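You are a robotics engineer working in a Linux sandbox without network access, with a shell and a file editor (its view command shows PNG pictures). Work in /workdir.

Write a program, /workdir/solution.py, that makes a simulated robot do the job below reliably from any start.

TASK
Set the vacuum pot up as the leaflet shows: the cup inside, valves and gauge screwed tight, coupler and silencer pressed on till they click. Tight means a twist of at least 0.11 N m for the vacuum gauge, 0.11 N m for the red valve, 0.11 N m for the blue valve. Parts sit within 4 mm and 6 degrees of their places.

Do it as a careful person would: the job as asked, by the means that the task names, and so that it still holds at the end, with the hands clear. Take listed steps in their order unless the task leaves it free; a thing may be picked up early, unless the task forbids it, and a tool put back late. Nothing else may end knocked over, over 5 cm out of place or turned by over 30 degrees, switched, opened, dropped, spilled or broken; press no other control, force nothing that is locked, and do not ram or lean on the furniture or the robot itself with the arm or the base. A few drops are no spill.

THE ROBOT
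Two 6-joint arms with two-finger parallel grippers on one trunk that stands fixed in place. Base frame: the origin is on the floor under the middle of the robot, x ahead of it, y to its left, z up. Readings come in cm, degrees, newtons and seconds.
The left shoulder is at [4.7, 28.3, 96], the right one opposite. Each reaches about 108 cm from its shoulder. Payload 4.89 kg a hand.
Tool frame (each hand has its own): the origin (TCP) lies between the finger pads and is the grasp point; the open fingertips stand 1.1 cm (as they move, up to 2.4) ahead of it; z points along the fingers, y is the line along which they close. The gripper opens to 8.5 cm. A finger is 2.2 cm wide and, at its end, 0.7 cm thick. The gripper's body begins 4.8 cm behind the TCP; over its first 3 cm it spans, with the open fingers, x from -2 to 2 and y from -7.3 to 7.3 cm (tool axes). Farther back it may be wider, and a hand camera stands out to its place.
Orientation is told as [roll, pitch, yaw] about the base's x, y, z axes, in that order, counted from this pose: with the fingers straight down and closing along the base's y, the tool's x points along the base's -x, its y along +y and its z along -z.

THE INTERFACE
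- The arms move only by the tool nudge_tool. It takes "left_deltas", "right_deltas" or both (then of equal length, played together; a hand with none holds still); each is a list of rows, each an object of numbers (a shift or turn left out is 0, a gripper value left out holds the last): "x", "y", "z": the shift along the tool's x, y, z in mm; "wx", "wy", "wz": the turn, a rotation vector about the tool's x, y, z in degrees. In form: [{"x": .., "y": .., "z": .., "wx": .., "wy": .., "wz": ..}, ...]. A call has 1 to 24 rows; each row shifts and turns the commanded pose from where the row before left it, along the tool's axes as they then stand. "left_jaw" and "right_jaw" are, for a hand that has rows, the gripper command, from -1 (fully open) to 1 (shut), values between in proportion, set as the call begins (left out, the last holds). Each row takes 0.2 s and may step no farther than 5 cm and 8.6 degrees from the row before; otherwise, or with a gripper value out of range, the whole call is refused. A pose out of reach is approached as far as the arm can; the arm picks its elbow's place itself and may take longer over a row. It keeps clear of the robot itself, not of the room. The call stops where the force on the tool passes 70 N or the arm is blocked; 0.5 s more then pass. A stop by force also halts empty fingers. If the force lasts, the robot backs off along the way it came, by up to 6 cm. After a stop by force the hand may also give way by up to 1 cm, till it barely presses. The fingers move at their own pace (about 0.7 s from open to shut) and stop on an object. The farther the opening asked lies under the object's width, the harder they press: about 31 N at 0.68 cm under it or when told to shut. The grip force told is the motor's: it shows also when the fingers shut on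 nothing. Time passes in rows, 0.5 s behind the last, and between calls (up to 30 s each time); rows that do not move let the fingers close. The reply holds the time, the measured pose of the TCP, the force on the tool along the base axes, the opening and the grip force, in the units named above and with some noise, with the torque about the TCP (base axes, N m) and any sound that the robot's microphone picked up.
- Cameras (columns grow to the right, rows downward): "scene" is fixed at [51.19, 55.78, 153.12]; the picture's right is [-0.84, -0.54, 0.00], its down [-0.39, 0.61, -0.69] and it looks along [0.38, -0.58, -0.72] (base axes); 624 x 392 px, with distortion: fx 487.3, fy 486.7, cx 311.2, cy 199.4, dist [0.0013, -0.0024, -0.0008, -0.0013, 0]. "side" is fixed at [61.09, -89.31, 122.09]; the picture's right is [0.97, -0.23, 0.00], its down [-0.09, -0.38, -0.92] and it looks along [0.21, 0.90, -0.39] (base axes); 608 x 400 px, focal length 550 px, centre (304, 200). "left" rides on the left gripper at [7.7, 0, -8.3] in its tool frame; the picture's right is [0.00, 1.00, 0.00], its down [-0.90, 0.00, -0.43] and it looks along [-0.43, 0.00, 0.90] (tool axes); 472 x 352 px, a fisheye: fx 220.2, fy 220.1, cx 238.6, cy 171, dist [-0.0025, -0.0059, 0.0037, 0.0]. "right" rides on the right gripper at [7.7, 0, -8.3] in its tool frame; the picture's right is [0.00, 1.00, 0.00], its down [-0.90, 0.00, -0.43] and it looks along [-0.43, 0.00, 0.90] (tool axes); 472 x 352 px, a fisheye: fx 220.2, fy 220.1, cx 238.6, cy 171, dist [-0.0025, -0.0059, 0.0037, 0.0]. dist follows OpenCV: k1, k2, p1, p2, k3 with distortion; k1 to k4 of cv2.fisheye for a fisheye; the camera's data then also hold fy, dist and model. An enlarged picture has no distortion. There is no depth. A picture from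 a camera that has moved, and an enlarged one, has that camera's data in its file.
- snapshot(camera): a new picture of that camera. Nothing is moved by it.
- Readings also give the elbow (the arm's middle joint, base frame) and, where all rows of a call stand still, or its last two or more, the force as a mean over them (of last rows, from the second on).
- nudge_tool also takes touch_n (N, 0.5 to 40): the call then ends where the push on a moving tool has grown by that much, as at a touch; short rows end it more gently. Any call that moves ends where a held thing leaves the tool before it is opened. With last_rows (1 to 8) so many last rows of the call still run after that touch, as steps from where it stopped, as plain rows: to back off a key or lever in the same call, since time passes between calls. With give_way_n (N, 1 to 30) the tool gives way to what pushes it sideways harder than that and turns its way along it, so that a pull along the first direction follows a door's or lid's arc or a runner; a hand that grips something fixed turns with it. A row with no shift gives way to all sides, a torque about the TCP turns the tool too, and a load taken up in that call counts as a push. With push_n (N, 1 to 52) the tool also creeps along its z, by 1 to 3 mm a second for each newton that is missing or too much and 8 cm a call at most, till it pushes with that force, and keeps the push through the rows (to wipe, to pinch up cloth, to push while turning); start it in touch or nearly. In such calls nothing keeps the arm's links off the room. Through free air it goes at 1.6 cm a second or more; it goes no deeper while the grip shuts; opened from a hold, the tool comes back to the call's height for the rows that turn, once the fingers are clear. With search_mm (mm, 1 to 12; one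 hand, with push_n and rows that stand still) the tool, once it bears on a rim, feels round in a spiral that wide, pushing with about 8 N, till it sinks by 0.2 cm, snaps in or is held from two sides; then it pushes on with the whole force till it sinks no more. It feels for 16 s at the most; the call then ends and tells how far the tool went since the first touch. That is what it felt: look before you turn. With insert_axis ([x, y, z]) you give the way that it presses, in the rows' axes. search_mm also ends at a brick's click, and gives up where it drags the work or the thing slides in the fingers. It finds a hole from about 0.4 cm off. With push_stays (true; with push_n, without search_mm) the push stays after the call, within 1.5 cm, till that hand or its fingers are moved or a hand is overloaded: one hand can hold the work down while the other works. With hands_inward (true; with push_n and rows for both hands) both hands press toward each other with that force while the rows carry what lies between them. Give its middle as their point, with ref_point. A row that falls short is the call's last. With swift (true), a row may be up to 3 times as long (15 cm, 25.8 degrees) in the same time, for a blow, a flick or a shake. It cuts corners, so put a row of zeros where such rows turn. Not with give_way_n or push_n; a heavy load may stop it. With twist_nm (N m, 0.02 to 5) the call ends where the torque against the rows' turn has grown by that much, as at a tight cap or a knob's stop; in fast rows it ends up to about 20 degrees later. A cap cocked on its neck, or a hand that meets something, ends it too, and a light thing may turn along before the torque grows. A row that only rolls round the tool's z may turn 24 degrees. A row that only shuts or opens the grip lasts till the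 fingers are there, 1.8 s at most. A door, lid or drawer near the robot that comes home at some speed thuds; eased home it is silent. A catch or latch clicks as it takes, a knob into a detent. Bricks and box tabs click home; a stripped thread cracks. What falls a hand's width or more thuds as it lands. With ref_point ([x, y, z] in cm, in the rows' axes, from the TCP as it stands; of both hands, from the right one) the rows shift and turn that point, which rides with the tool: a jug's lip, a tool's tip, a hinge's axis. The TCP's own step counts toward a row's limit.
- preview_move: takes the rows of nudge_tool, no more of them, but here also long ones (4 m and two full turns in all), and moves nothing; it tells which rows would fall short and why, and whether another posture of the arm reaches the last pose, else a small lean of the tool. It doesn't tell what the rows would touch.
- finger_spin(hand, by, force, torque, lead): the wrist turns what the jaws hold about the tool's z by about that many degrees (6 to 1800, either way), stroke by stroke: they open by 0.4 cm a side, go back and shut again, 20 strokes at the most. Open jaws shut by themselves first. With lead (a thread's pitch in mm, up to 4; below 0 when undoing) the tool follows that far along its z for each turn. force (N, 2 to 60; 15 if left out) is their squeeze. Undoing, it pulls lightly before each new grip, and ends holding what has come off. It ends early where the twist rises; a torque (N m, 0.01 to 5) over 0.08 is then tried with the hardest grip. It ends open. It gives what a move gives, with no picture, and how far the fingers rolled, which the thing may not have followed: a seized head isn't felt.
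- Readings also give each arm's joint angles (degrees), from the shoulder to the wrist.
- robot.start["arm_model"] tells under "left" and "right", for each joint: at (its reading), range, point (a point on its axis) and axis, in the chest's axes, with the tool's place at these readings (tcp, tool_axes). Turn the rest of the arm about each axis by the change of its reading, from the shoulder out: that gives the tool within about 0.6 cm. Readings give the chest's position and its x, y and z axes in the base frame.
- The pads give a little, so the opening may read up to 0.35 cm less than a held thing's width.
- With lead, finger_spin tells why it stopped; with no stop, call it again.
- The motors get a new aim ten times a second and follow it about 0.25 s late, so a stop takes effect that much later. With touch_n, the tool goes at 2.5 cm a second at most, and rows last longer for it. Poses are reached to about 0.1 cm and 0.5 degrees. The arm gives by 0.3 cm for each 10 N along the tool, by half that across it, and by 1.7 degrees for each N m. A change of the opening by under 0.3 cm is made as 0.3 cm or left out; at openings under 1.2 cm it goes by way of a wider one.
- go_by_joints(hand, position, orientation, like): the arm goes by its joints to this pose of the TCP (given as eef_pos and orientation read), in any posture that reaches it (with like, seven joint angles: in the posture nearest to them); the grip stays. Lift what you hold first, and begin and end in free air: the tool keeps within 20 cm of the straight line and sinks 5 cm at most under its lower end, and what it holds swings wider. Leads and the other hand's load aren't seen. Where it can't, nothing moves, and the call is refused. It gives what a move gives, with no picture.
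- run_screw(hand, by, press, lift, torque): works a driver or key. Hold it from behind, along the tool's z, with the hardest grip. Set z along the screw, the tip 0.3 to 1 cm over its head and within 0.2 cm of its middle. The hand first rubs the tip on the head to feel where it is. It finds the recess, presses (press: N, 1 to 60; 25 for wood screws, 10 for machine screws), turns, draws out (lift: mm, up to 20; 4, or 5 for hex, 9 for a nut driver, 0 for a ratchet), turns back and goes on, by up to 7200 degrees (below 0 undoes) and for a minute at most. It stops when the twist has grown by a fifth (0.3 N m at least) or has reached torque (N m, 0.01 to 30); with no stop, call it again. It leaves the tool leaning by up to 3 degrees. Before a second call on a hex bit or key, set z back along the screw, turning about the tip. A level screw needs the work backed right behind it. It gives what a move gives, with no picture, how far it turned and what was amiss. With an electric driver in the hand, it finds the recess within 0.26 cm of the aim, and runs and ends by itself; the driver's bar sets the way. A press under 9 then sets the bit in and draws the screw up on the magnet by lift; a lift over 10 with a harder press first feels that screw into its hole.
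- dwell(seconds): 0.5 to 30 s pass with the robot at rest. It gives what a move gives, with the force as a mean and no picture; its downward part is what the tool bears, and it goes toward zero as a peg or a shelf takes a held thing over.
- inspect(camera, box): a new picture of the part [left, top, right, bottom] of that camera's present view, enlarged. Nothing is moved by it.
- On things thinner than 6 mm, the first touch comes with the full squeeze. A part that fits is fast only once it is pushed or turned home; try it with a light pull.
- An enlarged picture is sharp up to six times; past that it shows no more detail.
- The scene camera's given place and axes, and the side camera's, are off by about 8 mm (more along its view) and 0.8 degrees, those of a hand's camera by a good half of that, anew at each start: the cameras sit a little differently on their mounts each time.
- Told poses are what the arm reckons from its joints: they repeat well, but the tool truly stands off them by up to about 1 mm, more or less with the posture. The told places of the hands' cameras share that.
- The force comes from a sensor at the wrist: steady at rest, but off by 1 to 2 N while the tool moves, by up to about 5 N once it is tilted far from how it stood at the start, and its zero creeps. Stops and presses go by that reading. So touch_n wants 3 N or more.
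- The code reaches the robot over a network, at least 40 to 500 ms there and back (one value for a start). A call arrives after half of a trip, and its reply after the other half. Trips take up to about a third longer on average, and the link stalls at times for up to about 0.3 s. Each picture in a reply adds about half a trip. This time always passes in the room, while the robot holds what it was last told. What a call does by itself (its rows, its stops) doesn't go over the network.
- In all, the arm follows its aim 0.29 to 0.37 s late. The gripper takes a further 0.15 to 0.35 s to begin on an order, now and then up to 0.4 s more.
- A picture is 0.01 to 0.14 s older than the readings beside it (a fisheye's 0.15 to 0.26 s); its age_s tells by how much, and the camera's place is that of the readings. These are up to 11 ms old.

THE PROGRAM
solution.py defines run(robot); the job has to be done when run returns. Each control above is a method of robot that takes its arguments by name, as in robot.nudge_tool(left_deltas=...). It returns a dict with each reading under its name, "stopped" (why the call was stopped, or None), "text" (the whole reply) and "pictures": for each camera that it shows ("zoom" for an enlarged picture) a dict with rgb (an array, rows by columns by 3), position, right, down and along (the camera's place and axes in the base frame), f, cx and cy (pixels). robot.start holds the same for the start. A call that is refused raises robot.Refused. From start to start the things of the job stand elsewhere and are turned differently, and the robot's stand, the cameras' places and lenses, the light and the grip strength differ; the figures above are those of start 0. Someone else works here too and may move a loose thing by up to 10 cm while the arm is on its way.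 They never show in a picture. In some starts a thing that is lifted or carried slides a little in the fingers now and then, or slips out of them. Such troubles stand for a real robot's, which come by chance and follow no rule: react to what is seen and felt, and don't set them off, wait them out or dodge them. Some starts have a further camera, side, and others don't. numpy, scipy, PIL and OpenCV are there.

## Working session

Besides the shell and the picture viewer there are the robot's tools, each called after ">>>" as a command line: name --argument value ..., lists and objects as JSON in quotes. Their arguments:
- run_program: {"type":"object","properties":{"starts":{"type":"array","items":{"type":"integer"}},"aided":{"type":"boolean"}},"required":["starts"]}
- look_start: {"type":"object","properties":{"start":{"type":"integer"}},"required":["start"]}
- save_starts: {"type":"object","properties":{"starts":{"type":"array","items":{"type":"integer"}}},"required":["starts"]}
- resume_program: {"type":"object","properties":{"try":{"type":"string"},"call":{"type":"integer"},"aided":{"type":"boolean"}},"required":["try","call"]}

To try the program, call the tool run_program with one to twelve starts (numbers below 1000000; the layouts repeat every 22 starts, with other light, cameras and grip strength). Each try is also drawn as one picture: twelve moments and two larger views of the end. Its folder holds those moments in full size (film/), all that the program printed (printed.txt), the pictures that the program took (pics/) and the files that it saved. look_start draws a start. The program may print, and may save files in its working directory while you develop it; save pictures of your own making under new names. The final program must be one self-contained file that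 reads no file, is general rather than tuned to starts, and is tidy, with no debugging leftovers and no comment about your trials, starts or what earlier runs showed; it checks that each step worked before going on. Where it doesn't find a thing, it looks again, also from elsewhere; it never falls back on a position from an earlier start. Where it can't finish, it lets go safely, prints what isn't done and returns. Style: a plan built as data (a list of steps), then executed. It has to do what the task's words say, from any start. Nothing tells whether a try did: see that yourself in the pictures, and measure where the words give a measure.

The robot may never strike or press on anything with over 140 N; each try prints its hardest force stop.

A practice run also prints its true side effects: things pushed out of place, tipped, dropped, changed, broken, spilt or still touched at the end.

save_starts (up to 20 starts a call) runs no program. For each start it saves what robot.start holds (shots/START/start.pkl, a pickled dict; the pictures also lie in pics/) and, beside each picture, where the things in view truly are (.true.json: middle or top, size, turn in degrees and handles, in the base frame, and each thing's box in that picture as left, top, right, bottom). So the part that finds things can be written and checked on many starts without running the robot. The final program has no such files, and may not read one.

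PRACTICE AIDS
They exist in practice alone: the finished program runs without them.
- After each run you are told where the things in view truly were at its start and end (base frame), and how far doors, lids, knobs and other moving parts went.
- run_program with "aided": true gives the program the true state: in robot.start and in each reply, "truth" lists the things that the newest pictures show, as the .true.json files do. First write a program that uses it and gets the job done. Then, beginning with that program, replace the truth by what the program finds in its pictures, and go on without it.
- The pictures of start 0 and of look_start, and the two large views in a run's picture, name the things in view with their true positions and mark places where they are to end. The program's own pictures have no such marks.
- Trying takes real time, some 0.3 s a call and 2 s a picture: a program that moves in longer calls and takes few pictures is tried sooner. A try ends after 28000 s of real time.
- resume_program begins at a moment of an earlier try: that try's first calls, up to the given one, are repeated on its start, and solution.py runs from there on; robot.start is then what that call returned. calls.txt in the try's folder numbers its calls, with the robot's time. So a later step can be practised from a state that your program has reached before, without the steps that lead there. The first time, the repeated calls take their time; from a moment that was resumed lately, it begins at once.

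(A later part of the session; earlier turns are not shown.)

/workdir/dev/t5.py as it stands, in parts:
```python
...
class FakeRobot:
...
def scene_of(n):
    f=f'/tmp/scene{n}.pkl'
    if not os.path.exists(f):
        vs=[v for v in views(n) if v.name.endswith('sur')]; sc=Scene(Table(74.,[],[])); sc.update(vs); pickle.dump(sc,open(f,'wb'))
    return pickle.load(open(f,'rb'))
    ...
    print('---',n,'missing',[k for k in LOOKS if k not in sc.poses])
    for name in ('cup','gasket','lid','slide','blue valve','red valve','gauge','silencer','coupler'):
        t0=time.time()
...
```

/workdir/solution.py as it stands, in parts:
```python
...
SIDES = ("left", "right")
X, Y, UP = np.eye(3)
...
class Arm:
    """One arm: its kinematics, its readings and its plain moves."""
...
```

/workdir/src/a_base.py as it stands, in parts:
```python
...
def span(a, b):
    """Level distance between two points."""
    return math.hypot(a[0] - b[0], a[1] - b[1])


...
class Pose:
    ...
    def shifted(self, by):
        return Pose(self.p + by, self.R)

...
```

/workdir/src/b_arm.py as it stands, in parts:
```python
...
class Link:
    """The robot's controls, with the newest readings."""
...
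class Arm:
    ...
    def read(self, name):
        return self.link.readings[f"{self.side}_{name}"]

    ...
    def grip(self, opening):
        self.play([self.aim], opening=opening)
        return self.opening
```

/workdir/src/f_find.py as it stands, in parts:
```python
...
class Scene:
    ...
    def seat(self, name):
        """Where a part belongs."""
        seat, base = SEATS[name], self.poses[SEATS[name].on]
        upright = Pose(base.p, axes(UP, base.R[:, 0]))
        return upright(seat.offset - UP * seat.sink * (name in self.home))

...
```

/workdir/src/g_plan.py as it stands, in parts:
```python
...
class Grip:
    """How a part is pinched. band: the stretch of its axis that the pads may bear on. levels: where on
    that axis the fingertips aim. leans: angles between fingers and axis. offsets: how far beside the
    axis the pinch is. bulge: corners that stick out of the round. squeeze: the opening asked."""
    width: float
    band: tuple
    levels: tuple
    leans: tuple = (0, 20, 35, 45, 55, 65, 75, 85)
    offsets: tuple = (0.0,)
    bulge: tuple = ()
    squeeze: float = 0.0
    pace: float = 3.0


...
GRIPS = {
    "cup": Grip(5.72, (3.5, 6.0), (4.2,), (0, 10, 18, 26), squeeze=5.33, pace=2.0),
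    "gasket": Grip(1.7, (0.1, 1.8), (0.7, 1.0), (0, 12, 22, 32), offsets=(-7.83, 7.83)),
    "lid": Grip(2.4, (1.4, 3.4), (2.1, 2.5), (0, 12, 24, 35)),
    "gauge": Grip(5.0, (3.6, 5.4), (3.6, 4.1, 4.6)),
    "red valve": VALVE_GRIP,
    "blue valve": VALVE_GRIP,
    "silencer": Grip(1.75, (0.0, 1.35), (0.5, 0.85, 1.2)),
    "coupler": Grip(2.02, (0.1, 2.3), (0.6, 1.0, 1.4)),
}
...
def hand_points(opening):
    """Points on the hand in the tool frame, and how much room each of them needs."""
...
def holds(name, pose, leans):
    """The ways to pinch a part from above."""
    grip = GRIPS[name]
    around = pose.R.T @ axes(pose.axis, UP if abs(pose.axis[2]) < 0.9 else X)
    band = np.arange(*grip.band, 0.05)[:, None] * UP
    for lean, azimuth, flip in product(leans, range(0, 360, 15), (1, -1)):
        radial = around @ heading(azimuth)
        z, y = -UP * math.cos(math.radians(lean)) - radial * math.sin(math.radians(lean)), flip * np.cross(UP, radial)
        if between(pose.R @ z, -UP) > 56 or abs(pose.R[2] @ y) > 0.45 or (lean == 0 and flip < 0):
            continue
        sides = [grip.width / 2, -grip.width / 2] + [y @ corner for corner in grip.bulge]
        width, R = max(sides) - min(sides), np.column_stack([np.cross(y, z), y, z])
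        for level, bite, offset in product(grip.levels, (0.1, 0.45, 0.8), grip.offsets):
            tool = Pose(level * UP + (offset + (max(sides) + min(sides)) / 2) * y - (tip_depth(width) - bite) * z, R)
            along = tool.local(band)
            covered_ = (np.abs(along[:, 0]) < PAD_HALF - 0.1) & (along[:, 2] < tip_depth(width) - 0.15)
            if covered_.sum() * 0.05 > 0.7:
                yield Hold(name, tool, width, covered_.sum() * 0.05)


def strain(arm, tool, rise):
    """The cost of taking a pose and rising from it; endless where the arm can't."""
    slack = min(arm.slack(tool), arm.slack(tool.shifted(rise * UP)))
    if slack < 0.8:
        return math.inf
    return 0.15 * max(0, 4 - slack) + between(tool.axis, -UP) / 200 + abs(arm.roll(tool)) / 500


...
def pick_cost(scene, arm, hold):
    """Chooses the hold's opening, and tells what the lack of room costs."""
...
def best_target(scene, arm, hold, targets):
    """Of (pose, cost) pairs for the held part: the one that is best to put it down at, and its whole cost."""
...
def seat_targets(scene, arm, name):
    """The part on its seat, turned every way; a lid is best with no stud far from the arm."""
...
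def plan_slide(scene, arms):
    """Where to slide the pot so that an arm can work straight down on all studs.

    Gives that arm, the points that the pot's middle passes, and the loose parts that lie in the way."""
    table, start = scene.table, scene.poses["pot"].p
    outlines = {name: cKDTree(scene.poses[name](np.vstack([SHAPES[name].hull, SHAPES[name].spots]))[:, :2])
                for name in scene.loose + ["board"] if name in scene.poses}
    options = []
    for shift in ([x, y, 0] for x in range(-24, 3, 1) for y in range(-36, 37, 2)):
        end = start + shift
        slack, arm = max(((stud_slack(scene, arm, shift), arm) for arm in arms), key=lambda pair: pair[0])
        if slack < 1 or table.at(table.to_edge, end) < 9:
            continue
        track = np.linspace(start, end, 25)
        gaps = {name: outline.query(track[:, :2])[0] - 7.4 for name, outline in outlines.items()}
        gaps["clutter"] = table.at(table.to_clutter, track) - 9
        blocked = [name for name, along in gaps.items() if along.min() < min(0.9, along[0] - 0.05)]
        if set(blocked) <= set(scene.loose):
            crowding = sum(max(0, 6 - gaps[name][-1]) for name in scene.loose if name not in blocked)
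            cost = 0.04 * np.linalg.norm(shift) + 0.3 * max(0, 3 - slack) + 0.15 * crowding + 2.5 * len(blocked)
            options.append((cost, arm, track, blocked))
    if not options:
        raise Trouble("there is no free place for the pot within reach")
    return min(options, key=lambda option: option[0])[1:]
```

```bash
cd /workdir && sed -n 4,14p runs/017_start0/log.txt | cut -c1-250; grep -n "touch_n=5" runs/01[34]_start0/log.txt | cut -c1-260
python - <<'EOF'
s=open('/workdir/src/g_plan.py').read()
s=s.replace('(3.5, 6.0), (4.2,), (0, 10, 18, 26)','(3.5, 6.0), (4.3, 4.9, 5.3), (0, 10, 17, 24)')
s=s.replace('(0.5, 0.85, 1.2))','(0.2, 0.45, 0.7, 1.0))').replace('(0.6, 1.0, 1.4))','(0.3, 0.7, 1.1, 1.5))')
s=s.replace("product(grip.levels, (0.1, 0.45, 0.8), grip.offsets)","product(grip.levels, grip.bites, grip.offsets)")
s=s.replace('''    offsets: tuple = (0.0,)
''','''    bites: tuple = (0.0, 0.15, 0.3, 0.45, 0.6, 0.8)
    offsets: tuple = (0.0,)
''')
s=s.replace('(0, 10, 17, 24), squeeze','(0, 10, 17, 24), (0.3,), squeeze').replace('(0.7, 1.0), (0, 12, 22, 32), offsets','(0.4, 0.6, 0.8), (0, 12, 22, 32), (0.2,), offsets').replace('(2.1, 2.5), (0, 12, 24, 35))','(1.9, 2.2, 2.5), (0, 12, 24, 35), (0.3,))').replace('(3.6, 4.1, 4.6))','(3.6, 4.1, 4.6), bites=(0.3, 0.8))')
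open('/workdir/src/g_plan.py','w').write(s)
EOF
cd dev; cat > t6.py <<'EOF'
from t5 import *
from collections import Counter
for a in sys.argv[1:]:
    n,name=a.split(':'); n=int(n); sc=scene_of(n); link=Link(FakeRobot(n)); arms=[Arm(link,s) for s in SIDES]
    if name not in ('cup','gasket','lid'):
        for k in ('cup','gasket','lid'): sc.poses[k]=Pose(sc.seat(k)); sc.mounted.append(k)
        arm,track,blocked=plan_slide(sc,arms); sc.put('lid',sc.poses['lid'].shifted(track[-1]-track[0]))
        for k in VALVES:
            if name in ('silencer','coupler'): sc.poses[k]=Pose(sc.seat(k)); sc.mounted.append(k)
    P=sc.poses[name]; C=Counter(); print(a,P.p,P.axis)
    for h in holds(name,P,GRIPS[name].leans):
        t=P@h.tool
        for arm in arms:
            if strain(arm,t,2.5)==math.inf: C['reach']+=1; continue
            pts=t(hand_points(round(h.width,1))[0])
            if pts[:,2].min()<74.12: C['table']+=1; continue
            if pick_cost(sc,arm,h)==math.inf:
                pts=t(hand_points(round(h.width+.7,1))[0]); g={k:gap(pts,[(SHAPES[k],p)]).min() for k,p in sc.poses.items()}
                C['hit '+min(g,key=g.get)]+=1; continue
            if C['ok']+C['place']>30: C['more']+=1; continue
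            C['ok' if best_target(sc,arm,h,list(seat_targets(sc,arm,name)))[1] else 'place']+=1
    print(dict(C))
EOF
python t6.py 0:silencer "1:blue valve" "2:blue valve" 3:silencer 4:silencer 5:cup
```

```text
   TRUTH silencer [78.4, -31.5, 74.8] -60.0 98 [73.7, 75.9]
   TRUTH blue valve [81.9, -13.6, 87.3] 134.0 0 [84.6, 90.0]
  [3] 249.2 nudge_ right=23 jaw=0.18 [73.85, -30.47, 80.66] [0.3, -0.3, 0.0] F [-0.4, -0.1, 0.7] M [0.04, -0.04, 0.01] w 3.47 0.0 | 
  [4] 251.6 nudge_ right=4 touch_n=5 [73.98, -30.28, 76.76] [0.0, 0.2, 0.0] F [-0.1, 0.3, 0.7] M [-0.03, 0.01, 0.01] w 3.47 0.1 | 
  [5] 253.2 nudge_ right=1 jaw=1.0 [73.97, -30.29, 76.76] [0.0, 0.2, 0.0] F [-0.3, 0.5, 0.4] M [-0.05, -0.04, 0.01] w 1.99 31.1 | 
  [6] 255.4 nudge_ right=7 [70.97, -34.25, 76.79] [0.0, 0.2, 0.0] F [-0.1, 0.1, -0.5] M [-0.01, 0.02, 0.0] w 1.99 31.0 | 
  [7] 256.9 nudge_ right=1 jaw=0.18 [70.97, -34.24, 76.78] [0.0, 0.2, 0.0] F [-0.1, 0.1, 0.0] M [0.0, 0.0, 0.0] w 3.47 0.1 | 
  [8] 258.2 nudge_ right=2 [70.97, -34.24, 82.75] [0.0, 0.2, 0.0] F [-0.2, -0.2, -0.4] M [0.02, -0.03, -0.01] w 3.47 0.0 | 
pick 28.164397035863445 145.34198032131476
  [9] 263.7 nudge_ right=23 jaw=0.34 [78.44, -31.39, 80.6] [-0.1, 22.5, -149.8] F [-0.5, 0.2, 1.6] M [-0.06, 0.04, 0.02] w 2.81 0.0 | 
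  [10] 266.4 nudge_ right=9 touch_n=5 [78.3, -31.6, 76.66] [-0.1, 23.0, -149.8] F [-0.3, 0.2, 1.5] M [-0.06, 0.04, 0.02] w 2.81 0.1 | 
0:silencer [ 79.614 -30.698  75.031] [-0.836 -0.531 -0.14 ]
{'reach': 546, 'table': 485, 'hit coupler': 49, 'place': 12}
1:blue valve [ 73.796 -12.431  76.019] [ 0.991 -0.13   0.   ]
{'reach': 707, 'hit lid': 109, 'hit board': 236, 'hit gasket': 18, 'place': 10}
2:blue valve [87.361  4.767 74.946] [ 0.996 -0.094 -0.006]
{'reach': 1075, 'table': 5}
3:silencer [ 69.836 -17.963  76.027] [ 0.845  0.1   -0.526]
{'reach': 496, 'hit lid': 104, 'hit gasket': 8, 'table': 84, 'hit board': 22, 'hit red valve': 6}
4:silencer [ 84.057 -18.337  75.033] [ 0.813 -0.565 -0.139]
{'reach': 888, 'table': 155, 'place': 31, 'more': 15, 'hit silencer': 3}
5:cup [72.293 25.273 74.033] [0. 0. 1.]
{'place': 31, 'reach': 414, 'more': 563}
```

```bash
cd /workdir && python - <<'EOF'
s=open('/workdir/src/g_plan.py').read()
s=s.replace('(0.2, 0.45, 0.7, 1.0))','(0.2, 0.5, 0.8, 1.0, 1.2))').replace('(0.3, 0.7, 1.1, 1.5))','(0.4, 0.8, 1.2, 1.5))')
s=s.replace("if covered_.sum() * 0.05 > 0.7:","if covered_.sum() * 0.05 > 0.6:")
s=s.replace('''            crowding = sum(max(0, 6 - gaps[name][-1]) for name in scene.loose if name not in blocked)
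''','''            crowding = sum(max(0, 5 - gaps[name][-1]) + max(0, 16 - span(end, scene.poses[name](7 * UP)))
                           for name in scene.loose if name not in blocked)
''').replace("0.15 * crowding","0.12 * crowding")
open('/workdir/src/g_plan.py','w').write(s)
EOF
cd dev; export OMP_NUM_THREADS=1; (timeout 550 python t5.py 0 1 6 7 > /tmp/o1 2>&1 & timeout 550 python t5.py 4 5 8 9 > /tmp/o2 2>&1; wait; cat /tmp/o1 /tmp/o2 | grep -v "^gasket\|^lid\|^gauge")
```

```text
--- 0 missing []
cup        r cost 0.85 chord 0.9 w 5.7 open 6.9 tilt 17/17 roll 20/-2 slack 6.7/4.9 room 0.61/0.77 [-0.5 -0.1  6.9] 7.1s
slide right [94. -8. 74.] [-8. -8.  0.] [] 2.2s
blue valve r cost 0.59 chord 2.1 w 2.9 open 4.1 tilt 15/75 roll -45/0 slack 3.9/28.8 room 0.59/1.28 [-0.3  1.7  2.5] 4.4s
red valve  r cost 0.99 chord 1.4 w 2.9 open 4.1 tilt 55/35 roll -101/1 slack 20.3/18.6 room 0.47/1.29 [-0.2  1.4  4.6] 5.3s
silencer NO PLAN 2.2s
coupler    r cost 1.57 chord 1.2 w 2.0 open 3.2 tilt 24/64 roll 11/-47 slack 11.7/18.9 room 0.58/0.74 [-1.9  0.   2.4] 9.1s
--- 1 missing []
cup        l cost 1.55 chord 1.9 w 5.7 open 6.9 tilt 9/10 roll 5/-3 slack 23.0/2.4 room 0.59/0.21 [-0.3  0.1  5.9] 4.3s
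slide right [90. -0. 74.] [ -3. -26.   0.] [] 2.2s
blue valve r cost 1.58 chord 1.1 w 2.9 open 3.6 tilt 14/75 roll 17/1 slack 9.7/26.2 room 0.29/1.07 [-0.3  2.2  3.2] 2.6s
red valve  r cost 0.63 chord 1.9 w 2.9 open 4.1 tilt 24/65 roll -38/49 slack 7.1/11.6 room 0.58/1.31 [-0.2  1.8  2.8] 3.5s
silencer   r cost 2.15 chord 1.2 w 1.8 open 3.0 tilt 12/84 roll -26/2 slack 16.4/21.2 room 0.63/0.42 [-2.1 -0.   1.4] 10.9s
coupler    r cost 1.33 chord 1.8 w 2.0 open 3.2 tilt 4/84 roll -133/1 slack 27.2/26.9 room 0.58/0.76 [-2.1  0.   1.7] 7.4s
--- 6 missing []
cup        r cost 0.20 chord 1.8 w 5.7 open 6.9 tilt 0/0 roll 13/0 slack 16.9/7.4 room 0.60/0.61 [0. 0. 6.] 3.7s
slide right [83. -8. 74.] [ 0. -2.  0.] [] 2.4s
blue valve l cost 0.46 chord 2.1 w 2.9 open 4.1 tilt 14/75 roll 5/1 slack 19.6/18.4 room 0.59/1.08 [-0.2  1.7  3.1] 5.5s
red valve  r cost 0.62 chord 1.9 w 2.9 open 4.1 tilt 24/65 roll 42/43 slack 19.4/8.1 room 0.58/0.79 [-0.3  1.8  3.4] 2.2s
silencer   r cost 2.16 chord 1.2 w 1.8 open 3.0 tilt 12/84 roll -28/4 slack 20.3/14.5 room 0.63/0.56 [-2.1 -0.   1.4] 11.4s
coupler    r cost 1.32 chord 1.8 w 2.0 open 3.2 tilt 5/84 roll -129/1 slack 30.5/26.5 room 0.58/0.76 [-2.1 -0.   1.7] 7.1s
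--- 7 missing []
cup        r cost 1.27 chord 1.2 w 5.7 open 6.9 tilt 17/17 roll 5/-13 slack 7.9/4.9 room 0.60/0.36 [-0.4 -0.2  6.5] 7.2s
slide left [92. -1. 74.] [-4. 32.  0.] [] 2.2s
blue valve l cost 1.11 chord 1.1 w 2.9 open 4.1 tilt 14/75 roll -12/7 slack 6.1/27.8 room 0.44/0.90 [-0.3  2.2  3.2] 2.4s
red valve  l cost 0.53 chord 2.1 w 2.9 open 4.1 tilt 14/75 roll 37/-2 slack 4.7/30.0 room 0.58/1.58 [-0.4  1.9  3.1] 4.9s
silencer NO PLAN 2.8s
coupler    r cost 1.18 chord 1.8 w 2.0 open 3.2 tilt 5/84 roll -53/-1 slack 23.9/3.9 room 0.58/0.64 [-2.1 -0.   1.7] 6.5s
--- 4 missing []
cup        r cost 0.47 chord 1.2 w 5.7 open 6.9 tilt 10/10 roll 3/-14 slack 7.6/6.0 room 0.60/0.75 [-0.3 -0.1  6.5] 6.9s
slide left [89. -5. 74.] [-5. 22.  0.] [] 2.3s
blue valve r cost 0.57 chord 2.1 w 2.9 open 4.1 tilt 14/75 roll 33/-28 slack 13.6/4.9 room 0.52/0.79 [-0.3  1.9  3.1] 6.8s
red valve  r cost 0.94 chord 1.8 w 2.9 open 4.1 tilt 34/55 roll 126/-2 slack 42.2/9.3 room 0.43/0.77 [-0.3  1.6  3.7] 4.8s
silencer   r cost 2.96 chord 0.7 w 1.8 open 3.0 tilt 22/74 roll 34/-25 slack 2.8/5.6 room 0.41/0.46 [-2.1 -0.   1.8] 3.6s
coupler    r cost 1.59 chord 0.8 w 2.0 open 3.2 tilt 35/54 roll -37/1 slack 2.9/9.3 room 0.58/0.66 [-1.9  0.   2.8] 8.3s
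--- 5 missing []
cup        l cost 1.79 chord 0.9 w 5.7 open 6.9 tilt 23/24 roll 13/0 slack 34.5/3.3 room 0.60/0.38 [-0.7  0.2  6.8] 7.0s
slide left [97.  3. 74.] [-9. 34.  0.] [] 2.2s
blue valve l cost 0.57 chord 2.1 w 2.9 open 4.1 tilt 14/75 roll 56/1 slack 5.2/31.3 room 0.58/1.58 [-0.2  1.9  3.1] 3.4s
red valve  l cost 1.89 chord 1.2 w 2.8 open 3.5 tilt 12/65 roll -51/-73 slack 13.6/9.1 room 0.21/1.00 [-0.1  2.1  3.5] 9.5s
silencer   l cost 2.73 chord 0.7 w 1.8 open 3.0 tilt 22/74 roll 148/-4 slack 4.6/30.0 room 0.47/0.56 [-2.1 -0.   1.8] 7.0s
coupler    l cost 3.63 chord 1.0 w 2.0 open 2.7 tilt 35/54 roll 37/-108 slack 13.5/16.3 room 0.05/0.50 [-2.  -0.   2.2] 8.9s
--- 8 missing []
cup        l cost 1.06 chord 0.9 w 5.7 open 6.9 tilt 17/17 roll 14/0 slack 27.8/3.3 room 0.61/0.78 [-0.5  0.1  6.9] 5.5s
slide left [94.  4. 74.] [-7. 26.  0.] [] 1.3s
blue valve l cost 2.33 chord 0.8 w 2.8 open 3.5 tilt 28/65 roll -37/108 slack 21.8/9.5 room 0.19/1.08 [-1.   1.9  3.6] 3.4s
red valve  l cost 0.71 chord 2.1 w 2.9 open 4.1 tilt 15/75 roll 122/6 slack 20.7/27.8 room 0.58/0.79 [-0.3  1.9  3.1] 3.4s
silencer NO PLAN 2.8s
coupler    l cost 1.14 chord 1.5 w 2.0 open 3.2 tilt 1/20 roll 30/83 slack 11.4/6.4 room 0.58/0.83 [ 0.4 -0.4  3. ] 10.3s
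--- 9 missing []
cup        l cost 0.24 chord 1.8 w 5.7 open 6.9 tilt 0/0 roll 15/0 slack 27.2/5.2 room 0.60/0.63 [0. 0. 6.] 3.6s
slide left [85.  6. 74.] [-1. 14.  0.] [] 2.2s
blue valve r cost 0.93 chord 1.9 w 2.9 open 4.1 tilt 25/65 roll -17/141 slack 35.8/4.3 room 0.58/0.62 [-0.2  1.8  3.4] 5.5s
red valve  r cost 0.64 chord 1.9 w 2.9 open 4.1 tilt 25/65 roll -34/17 slack 9.3/3.4 room 0.58/0.80 [-0.3  1.8  3.4] 5.0s
silencer   r cost 3.16 chord 0.7 w 1.8 open 3.0 tilt 22/74 roll 110/-23 slack 33.0/3.6 room 0.34/0.10 [-2.1 -0.   1.8] 4.4s
coupler    l cost 0.39 chord 1.6 w 2.0 open 3.2 tilt 0/0 roll -6/11 slack 22.5/10.3 room 0.58/0.86 [0. 0. 3.] 9.0s
```

```bash
cd /workdir && wc -l src/* dev/* && cat dev/b.sh && cat dev/hooks.py && cat src/a_base.py src/b_arm.py
```

```text
    99 src/a_base.py
   157 src/b_arm.py
   206 src/c_view.py
   245 src/d_shape.py
   125 src/e_fit.py
   294 src/f_find.py
   274 src/g_plan.py
   296 src/h_work.py
   225 src/i_steps.py
     2 dev/b.sh
    41 dev/cal1.py
    30 dev/cal2.py
    25 dev/dim1.py
    49 dev/dim2.py
    26 dev/e1.py
    23 dev/e10.py
    26 dev/e11.py
    14 dev/e12.py
    41 dev/e2.py
    18 dev/e3.py
    22 dev/e4.py
    47 dev/e5.py
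     4 dev/e6.py
    21 dev/e7.py
     7 dev/e8.py
     6 dev/e9.py
    14 dev/f1.py
    69 dev/hooks.py
    23 dev/lay.py
    68 dev/lib0.py
     1 dev/mountL0.npy
    50 dev/off.py
    14 dev/sheet.py
    25 dev/t1.py
    12 dev/t2.py
    10 dev/t3.py
    13 dev/t4.py
    25 dev/t5.py
    22 dev/t6.py
    89 dev/vis0.py
  2758 total
#!/bin/bash
cd /workdir; cat src/[a-y]_*.py dev/hooks.py "$@" > solution.py

# ---- development hooks
import pickle, time
np.set_printoptions(suppress=True, linewidth=200, precision=2)
TRUTH = {}
_LOG = open('log.txt', 'w')
def log(*a): print(*a, file=_LOG, flush=True)
_call = Link.call
def _logged(self, control, **kw):
    t = time.time()
    rep = _call(self, control, **kw)
    self.n = getattr(self, 'n', 0) + 1
    for th in rep.get('truth') or []: TRUTH[th['name']] = th
    if control != 'inspect':
        h = kw.get('hand') or ('left' if 'left_deltas' in kw else 'right')
        l = self.readings
        extra = ' / '.join(x for x in rep['text'].split('\n') if not x.startswith(('left_', 'right_', 'chest', 'clock', 'left joints', 'right joints', 'stops so far')))
        opt = {k: (len(v) if 'deltas' in k else (round(v, 2) if isinstance(v, float) else v)) for k, v in kw.items() if k != 'hand'}
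        log(f'  [{self.n}] {l["clock"]} {control[:6]}', ' '.join(f'{k.replace("_deltas","").replace("left_","").replace("right_","")}={v}' for k, v in opt.items()), l[h + '_eef_pos'], l[h + '_orientation'], 'F', l[h + '_wrist_force'], 'M', l[h + '_moment'], 'w', l[h + '_width'], l[h + '_gripper_force'], '|', extra[:700])
    return rep
Link.call = _logged
_enlarge = enlarge
TAG = ['']
def enlarge(arm, point, radius):
    v = _enlarge(arm, point, radius)
    name = f'v{arm.link.n:03d}{TAG[0]}'
    pic = dict(rgb=v.rgb.astype(np.uint8), position=v.told.p, along=v.told.axis, right=v.told.R[:, 0], f=v.f, cx=v.centre[0], cy=v.centre[1])
    pickle.dump(dict(pic=pic, tool=(v.tool.p, v.tool.R), opening=v.opening, mount=arm.mount, side=arm.side, truth=dict(TRUTH), point=np.array(point), radius=radius), open(name + '.pkl', 'wb'))
    v.name = name
    return v
def look_pose(point, yaw, elev, dist):
    along = heading(yaw) * math.cos(math.radians(elev)) - UP * math.sin(math.radians(elev))
    cam = Pose(np.array(point) - along * dist, axes(along, heading(yaw + 90)))
    return cam @ CAMERA.inverse()
def down(p, yaw=0., tilt=0., toward=None):
    R = turn(UP * yaw) @ FINGERS_DOWN
    return Pose(p, turn(heading((yaw if toward is None else toward) - 90) * tilt) @ R)
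def tc(name): return np.array(TRUTH[name]['centre'], float)
def ring(c, r, n=60, a0=0, a1=360):
    a = np.radians(a0 + (np.arange(n) + .5) * (a1 - a0) / n)
    return np.array(c) + r * np.stack([np.cos(a), np.sin(a), 0 * a], 1), np.stack([-np.sin(a), np.cos(a), 0 * a], 1)
def setup(robot):
    link = Link(robot); link.n = 0
    for side in SIDES:
        if side not in robot.start['pictures']: robot.start['pictures'][side] = robot.snapshot(camera=side)['pictures'][side]
    for th in robot.start.get('truth') or []: TRUTH[th['name']] = th
    return link, Arm(link, 'left'), Arm(link, 'right')
def tilted(arm, p, tilt, roll=0., toward=None):
    out = arm.outward(p) if toward is None else toward
    z = -UP * math.cos(math.radians(tilt)) + out * math.sin(math.radians(tilt))
    return Pose(p, axes(z, -out) @ turn(UP * roll))
def up(P, h): return P.shifted(UP * h)
def refresh(arm, *names):
    for c in ('scene', 'side'): arm.link.call('snapshot', camera=c)
    for n in names: log('   TRUTH', n, TRUTH[n]['centre'], TRUTH[n]['yaw'], TRUTH[n]['tilt'], TRUTH[n]['foot_top_z'])
def stud(k): 
    t = TRUTH['pot lid']; return np.array([*t['centre'][:2], t['foot_top_z'][0]]) + 4.5 * heading(t['yaw'] + dict(black=90, blue=210, red=330)[k])
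def snap(arm, name, point=None, r=5):
    TAG[0] = name; return enlarge(arm, arm.pose([0, 0, 2]) if point is None else point, r)

def lid_on(R, yaw):
    for k in range(4):
        refresh(R, 'pot lid', 'vacuum pot'); lid = tc('pot lid'); pot = tc('vacuum pot')
        if lid[2] > 80: return
        g = down([lid[0], lid[1], 78.0], wrap(TRUTH['pot lid']['yaw']))
        R.go(up(g, 14), up(g, 4), opening=4, rest=2); R.go(g, step=2); R.grip(0)
        q = down([pot[0], pot[1], 78.0 + 8.9], yaw)
        if R.go(up(g, 12), up(q, 3), up(q, 1.5), step=3, rest=2)['stopped']: continue
        R.go(up(q, -.5), step=.4, touch_n=10); R.grip(4); R.go(up(R.aim, 6), rest=2)
import math
import re
from collections import Counter
from dataclasses import dataclass, field, replace
from functools import lru_cache
from itertools import chain, combinations, islice, product

import cv2
import numpy as np
from scipy.spatial import cKDTree
from scipy.spatial.transform import Rotation

SIDES = ("left", "right")
X, Y, UP = np.eye(3)


class Trouble(Exception):
    """A step did not come out as it should."""


# ---------------------------------------------------------------- geometry

def unit(v):
    v = np.asarray(v, float)
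    return v / (np.linalg.norm(v, axis=-1, keepdims=True) + 1e-12)


def flat(v):
    return np.asarray(v, float) * [1, 1, 0]


def span(a, b):
    """Level distance between two points."""
    return math.hypot(a[0] - b[0], a[1] - b[1])


def heading(degrees):
    return np.array([math.cos(math.radians(degrees)), math.sin(math.radians(degrees)), 0.0])


def bearing(v):
    return math.degrees(math.atan2(v[1], v[0]))


def between(a, b):
    """Angle between two directions, in degrees."""
    return math.degrees(math.acos(np.clip(unit(a) @ unit(b), -1, 1)))


def wrap(degrees):
    return (degrees + 180) % 360 - 180


def turn(rotvec):
    """Matrix (or stack of matrices) of a rotation vector in degrees."""
    return Rotation.from_rotvec(rotvec, degrees=True).as_matrix()


def turn_of(matrix):
    return Rotation.from_matrix(matrix).as_rotvec(degrees=True)


def axes(z, x):
    """Axes with the given z, and with x as near to the given one as can be."""
    z = unit(z)
    y = unit(np.cross(z, x))
    return np.column_stack([np.cross(y, z), y, z])


@dataclass
class Pose:
    p: np.ndarray
    R: np.ndarray = field(default_factory=lambda: np.eye(3))

    def __post_init__(self):
        self.p = np.array(self.p, float)

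    def __matmul__(self, other):
        return Pose(self.p + self.R @ other.p, self.R @ other.R)

    def __call__(self, points):
        return self.p + np.asarray(points, float) @ self.R.T

    def local(self, points):
        return (np.asarray(points, float) - self.p) @ self.R

    def inverse(self):
        return Pose(-self.R.T @ self.p, self.R.T)

    def shifted(self, by):
        return Pose(self.p + by, self.R)

    def at_height(self, z):
        return Pose([self.p[0], self.p[1], z], self.R)

    @property
    def axis(self):
        return self.R[:, 2]


# ---------------------------------------------------------------- arms

FULL_OPENING = 8.5
PAD_HALF, PAD_LENGTH = 1.1, 3.74
ROLL_LIMIT = 168.0
CAMERA = Pose([7.7, 0, -8.3], axes([-0.431, 0, 0.902], Y))
FINGERS_DOWN = np.diag([-1.0, 1.0, -1.0])
BALL = unit([corner for corner in product((-1, 0, 1), (-1, 0, 1), (-1, 0)) if any(corner)])


def tip_depth(opening):
    """How far the fingertips stand ahead of the TCP; they swing on 5.75 cm links."""
    return math.sqrt(5.75 ** 2 - (opening / 2 - 0.57) ** 2) - 3.3


class Link:
    """The robot's controls, with the newest readings."""

    def __init__(self, robot):
        self.robot = robot
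        self.readings = robot.start
        self.clicked = False

    def call(self, control, **arguments):
        reply = getattr(self.robot, control)(**arguments)
        if "left_eef_pos" in reply:
            self.readings = reply
        self.clicked |= bool(re.search(r"heard:.*(snap|click)", reply["text"]))
        return reply


class Arm:
    """One arm: its kinematics, its readings and its plain moves."""

    def __init__(self, link, side):
        self.link, self.side = link, side
        model = link.robot.start["arm_model"][side]
        base, shoulder, _, elbow, wrist1, wrist2, wrist3 = np.array(model["point"], float)
        across = unit(model["axis"][1])
        self.base = base + link.readings["chest position"]
        self.upper = np.linalg.norm(np.cross(elbow - shoulder, across))
        self.fore = np.linalg.norm(np.cross(wrist1 - elbow, across))
        self.offset = (wrist2 - base) @ across
        self.knuckle = abs((wrist3 - wrist2) @ unit(model["axis"][5]))
        self.hand = abs((model["tcp"] - wrist2) @ unit(model["axis"][6]))
        self.aim = self.pose
        self.parking = Pose([48, 1.25 * self.base[1], 105], FINGERS_DOWN)
        self.mount, self.cast = np.zeros(6), np.zeros(3)

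    def read(self, name):
        return self.link.readings[f"{self.side}_{name}"]

    @property
    def pose(self):
        R = Rotation.from_euler("xyz", self.read("orientation"), degrees=True).as_matrix()
        return Pose(self.read("eef_pos"), R @ FINGERS_DOWN)

    @property
    def opening(self):
        return self.read("width")

    @property
    def force(self):
        return np.array(self.read("wrist_force"), float)

    def outward(self, point):
        return unit(flat(point - self.base))

    def leaning(self, p, tilt):
        """The tool at a point, with its fingers tilted outwards from straight down."""
        out = self.outward(p)
        return Pose(p, turn(np.cross(out, UP) * tilt) @ axes(-UP, -out))

    def wrist(self, p, z):
        """For a TCP and finger direction: the wrist's centre, the shoulder's axis, the knuckle's."""
        centre = p - self.hand * z
        lean = math.degrees(math.asin(np.clip(self.offset / span(centre, self.base), -1, 1)))
        across = heading(bearing(centre - self.base) - lean + 90)
        return centre, across, unit(np.cross(z, across))

    def roll(self, pose):
        knuckle = self.wrist(pose.p, pose.axis)[2]
        return math.degrees(math.atan2(knuckle @ pose.R[:, 1], -knuckle @ pose.R[:, 0]))

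    def with_roll(self, p, z, roll):
        return Pose(p, axes(z, -self.wrist(p, z)[2]) @ turn(UP * roll))

    def slack(self, pose):
        """How much reach is left at a pose (cm); negative where the arm can't take it."""
        centre, across, knuckle = self.wrist(pose.p, pose.axis)
        if abs(self.roll(pose)) > ROLL_LIMIT or abs(across @ pose.axis) > 0.9:
            return -99.0
        stretch = np.linalg.norm(np.cross(centre - self.knuckle * knuckle - self.base, across))
        return self.upper + self.fore - stretch

    def bulk(self, pose):
        """Points round the wrist's housings."""
        centre, across, knuckle = self.wrist(pose.p, pose.axis)
        hubs = centre - self.knuckle * knuckle + np.outer([-8, 0, 8], across)
        return (np.vstack([hubs, centre])[:, None] + 7 * BALL).reshape(-1, 3)

    def leg(self, a, b, step, swing):
        """Poses from a to b: straight for the TCP, and the way round that the wrist allows."""
        roll_a, roll_b = self.roll(a), self.roll(b)
        tip, whole = unit(np.cross(a.axis, b.axis)) * between(a.axis, b.axis), turn_of(a.R.T @ b.R)

        def directly(t):
            return Pose(a.p + t * (b.p - a.p), a.R @ turn(whole * t))

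        def by_roll(t):
            return self.with_roll(a.p + t * (b.p - a.p), turn(tip * t) @ a.axis, roll_a + t * (roll_b - roll_a))

        probe = np.linspace(0, 1, 5)
        rolls = [self.roll(directly(t)) for t in probe]
        at = directly if np.linalg.norm(whole) < 100 and np.abs(np.diff(rolls)).max() < 60 else by_roll
        angle = 4 * max(np.linalg.norm(turn_of(at(s).R.T @ at(t).R)) for s, t in zip(probe, probe[1:]))
        count = max(1, math.ceil(max(np.linalg.norm(b.p - a.p) / step, angle / swing)))
        return [at(t) for t in np.arange(1, count + 1) / count]

    def route(self, stops, start=None, step=4.5, swing=7.8):
        poses = [start or self.aim]
        for stop in stops:
            poses += self.leg(poses[-1], stop, step, swing)
        return poses[1:]

    def rows(self, poses):
        rows = []
        for a, b in zip([self.aim] + poses, poses):
            numbers = np.r_[10 * a.local(b.p), turn_of(a.R.T @ b.R)].round(4)
            rows.append(dict(zip(("x", "y", "z", "wx", "wy", "wz"), map(float, numbers))))
        return rows

    def play(self, poses, opening=None, **options):
        """Follows the poses, a row for each, until the end or a stop. Gives the last reply."""
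        if opening is not None:
            options[f"{self.side}_jaw"] = float(np.clip(1 - 2 * opening / FULL_OPENING, -1, 1))
        for first in range(0, len(poses), 24):
            batch = poses[first:first + 24]
            reply = self.link.call("nudge_tool", **{f"{self.side}_deltas": self.rows(batch)}, **options)
            self.aim = batch[-1]
            if reply["stopped"] or "out of reach" in reply["text"] or "push_n" in options:
                self.aim = self.pose
                break
        return reply

    def go(self, *stops, step=4.5, swing=7.8, rest=0, **options):
        poses = self.route(stops, step=step, swing=swing)
        reply = self.play(poses + poses[-1:] * rest, **options)
        if rest:
            self.aim = self.pose
        return reply

    def grip(self, opening):
        self.play([self.aim], opening=opening)
        return self.opening
```

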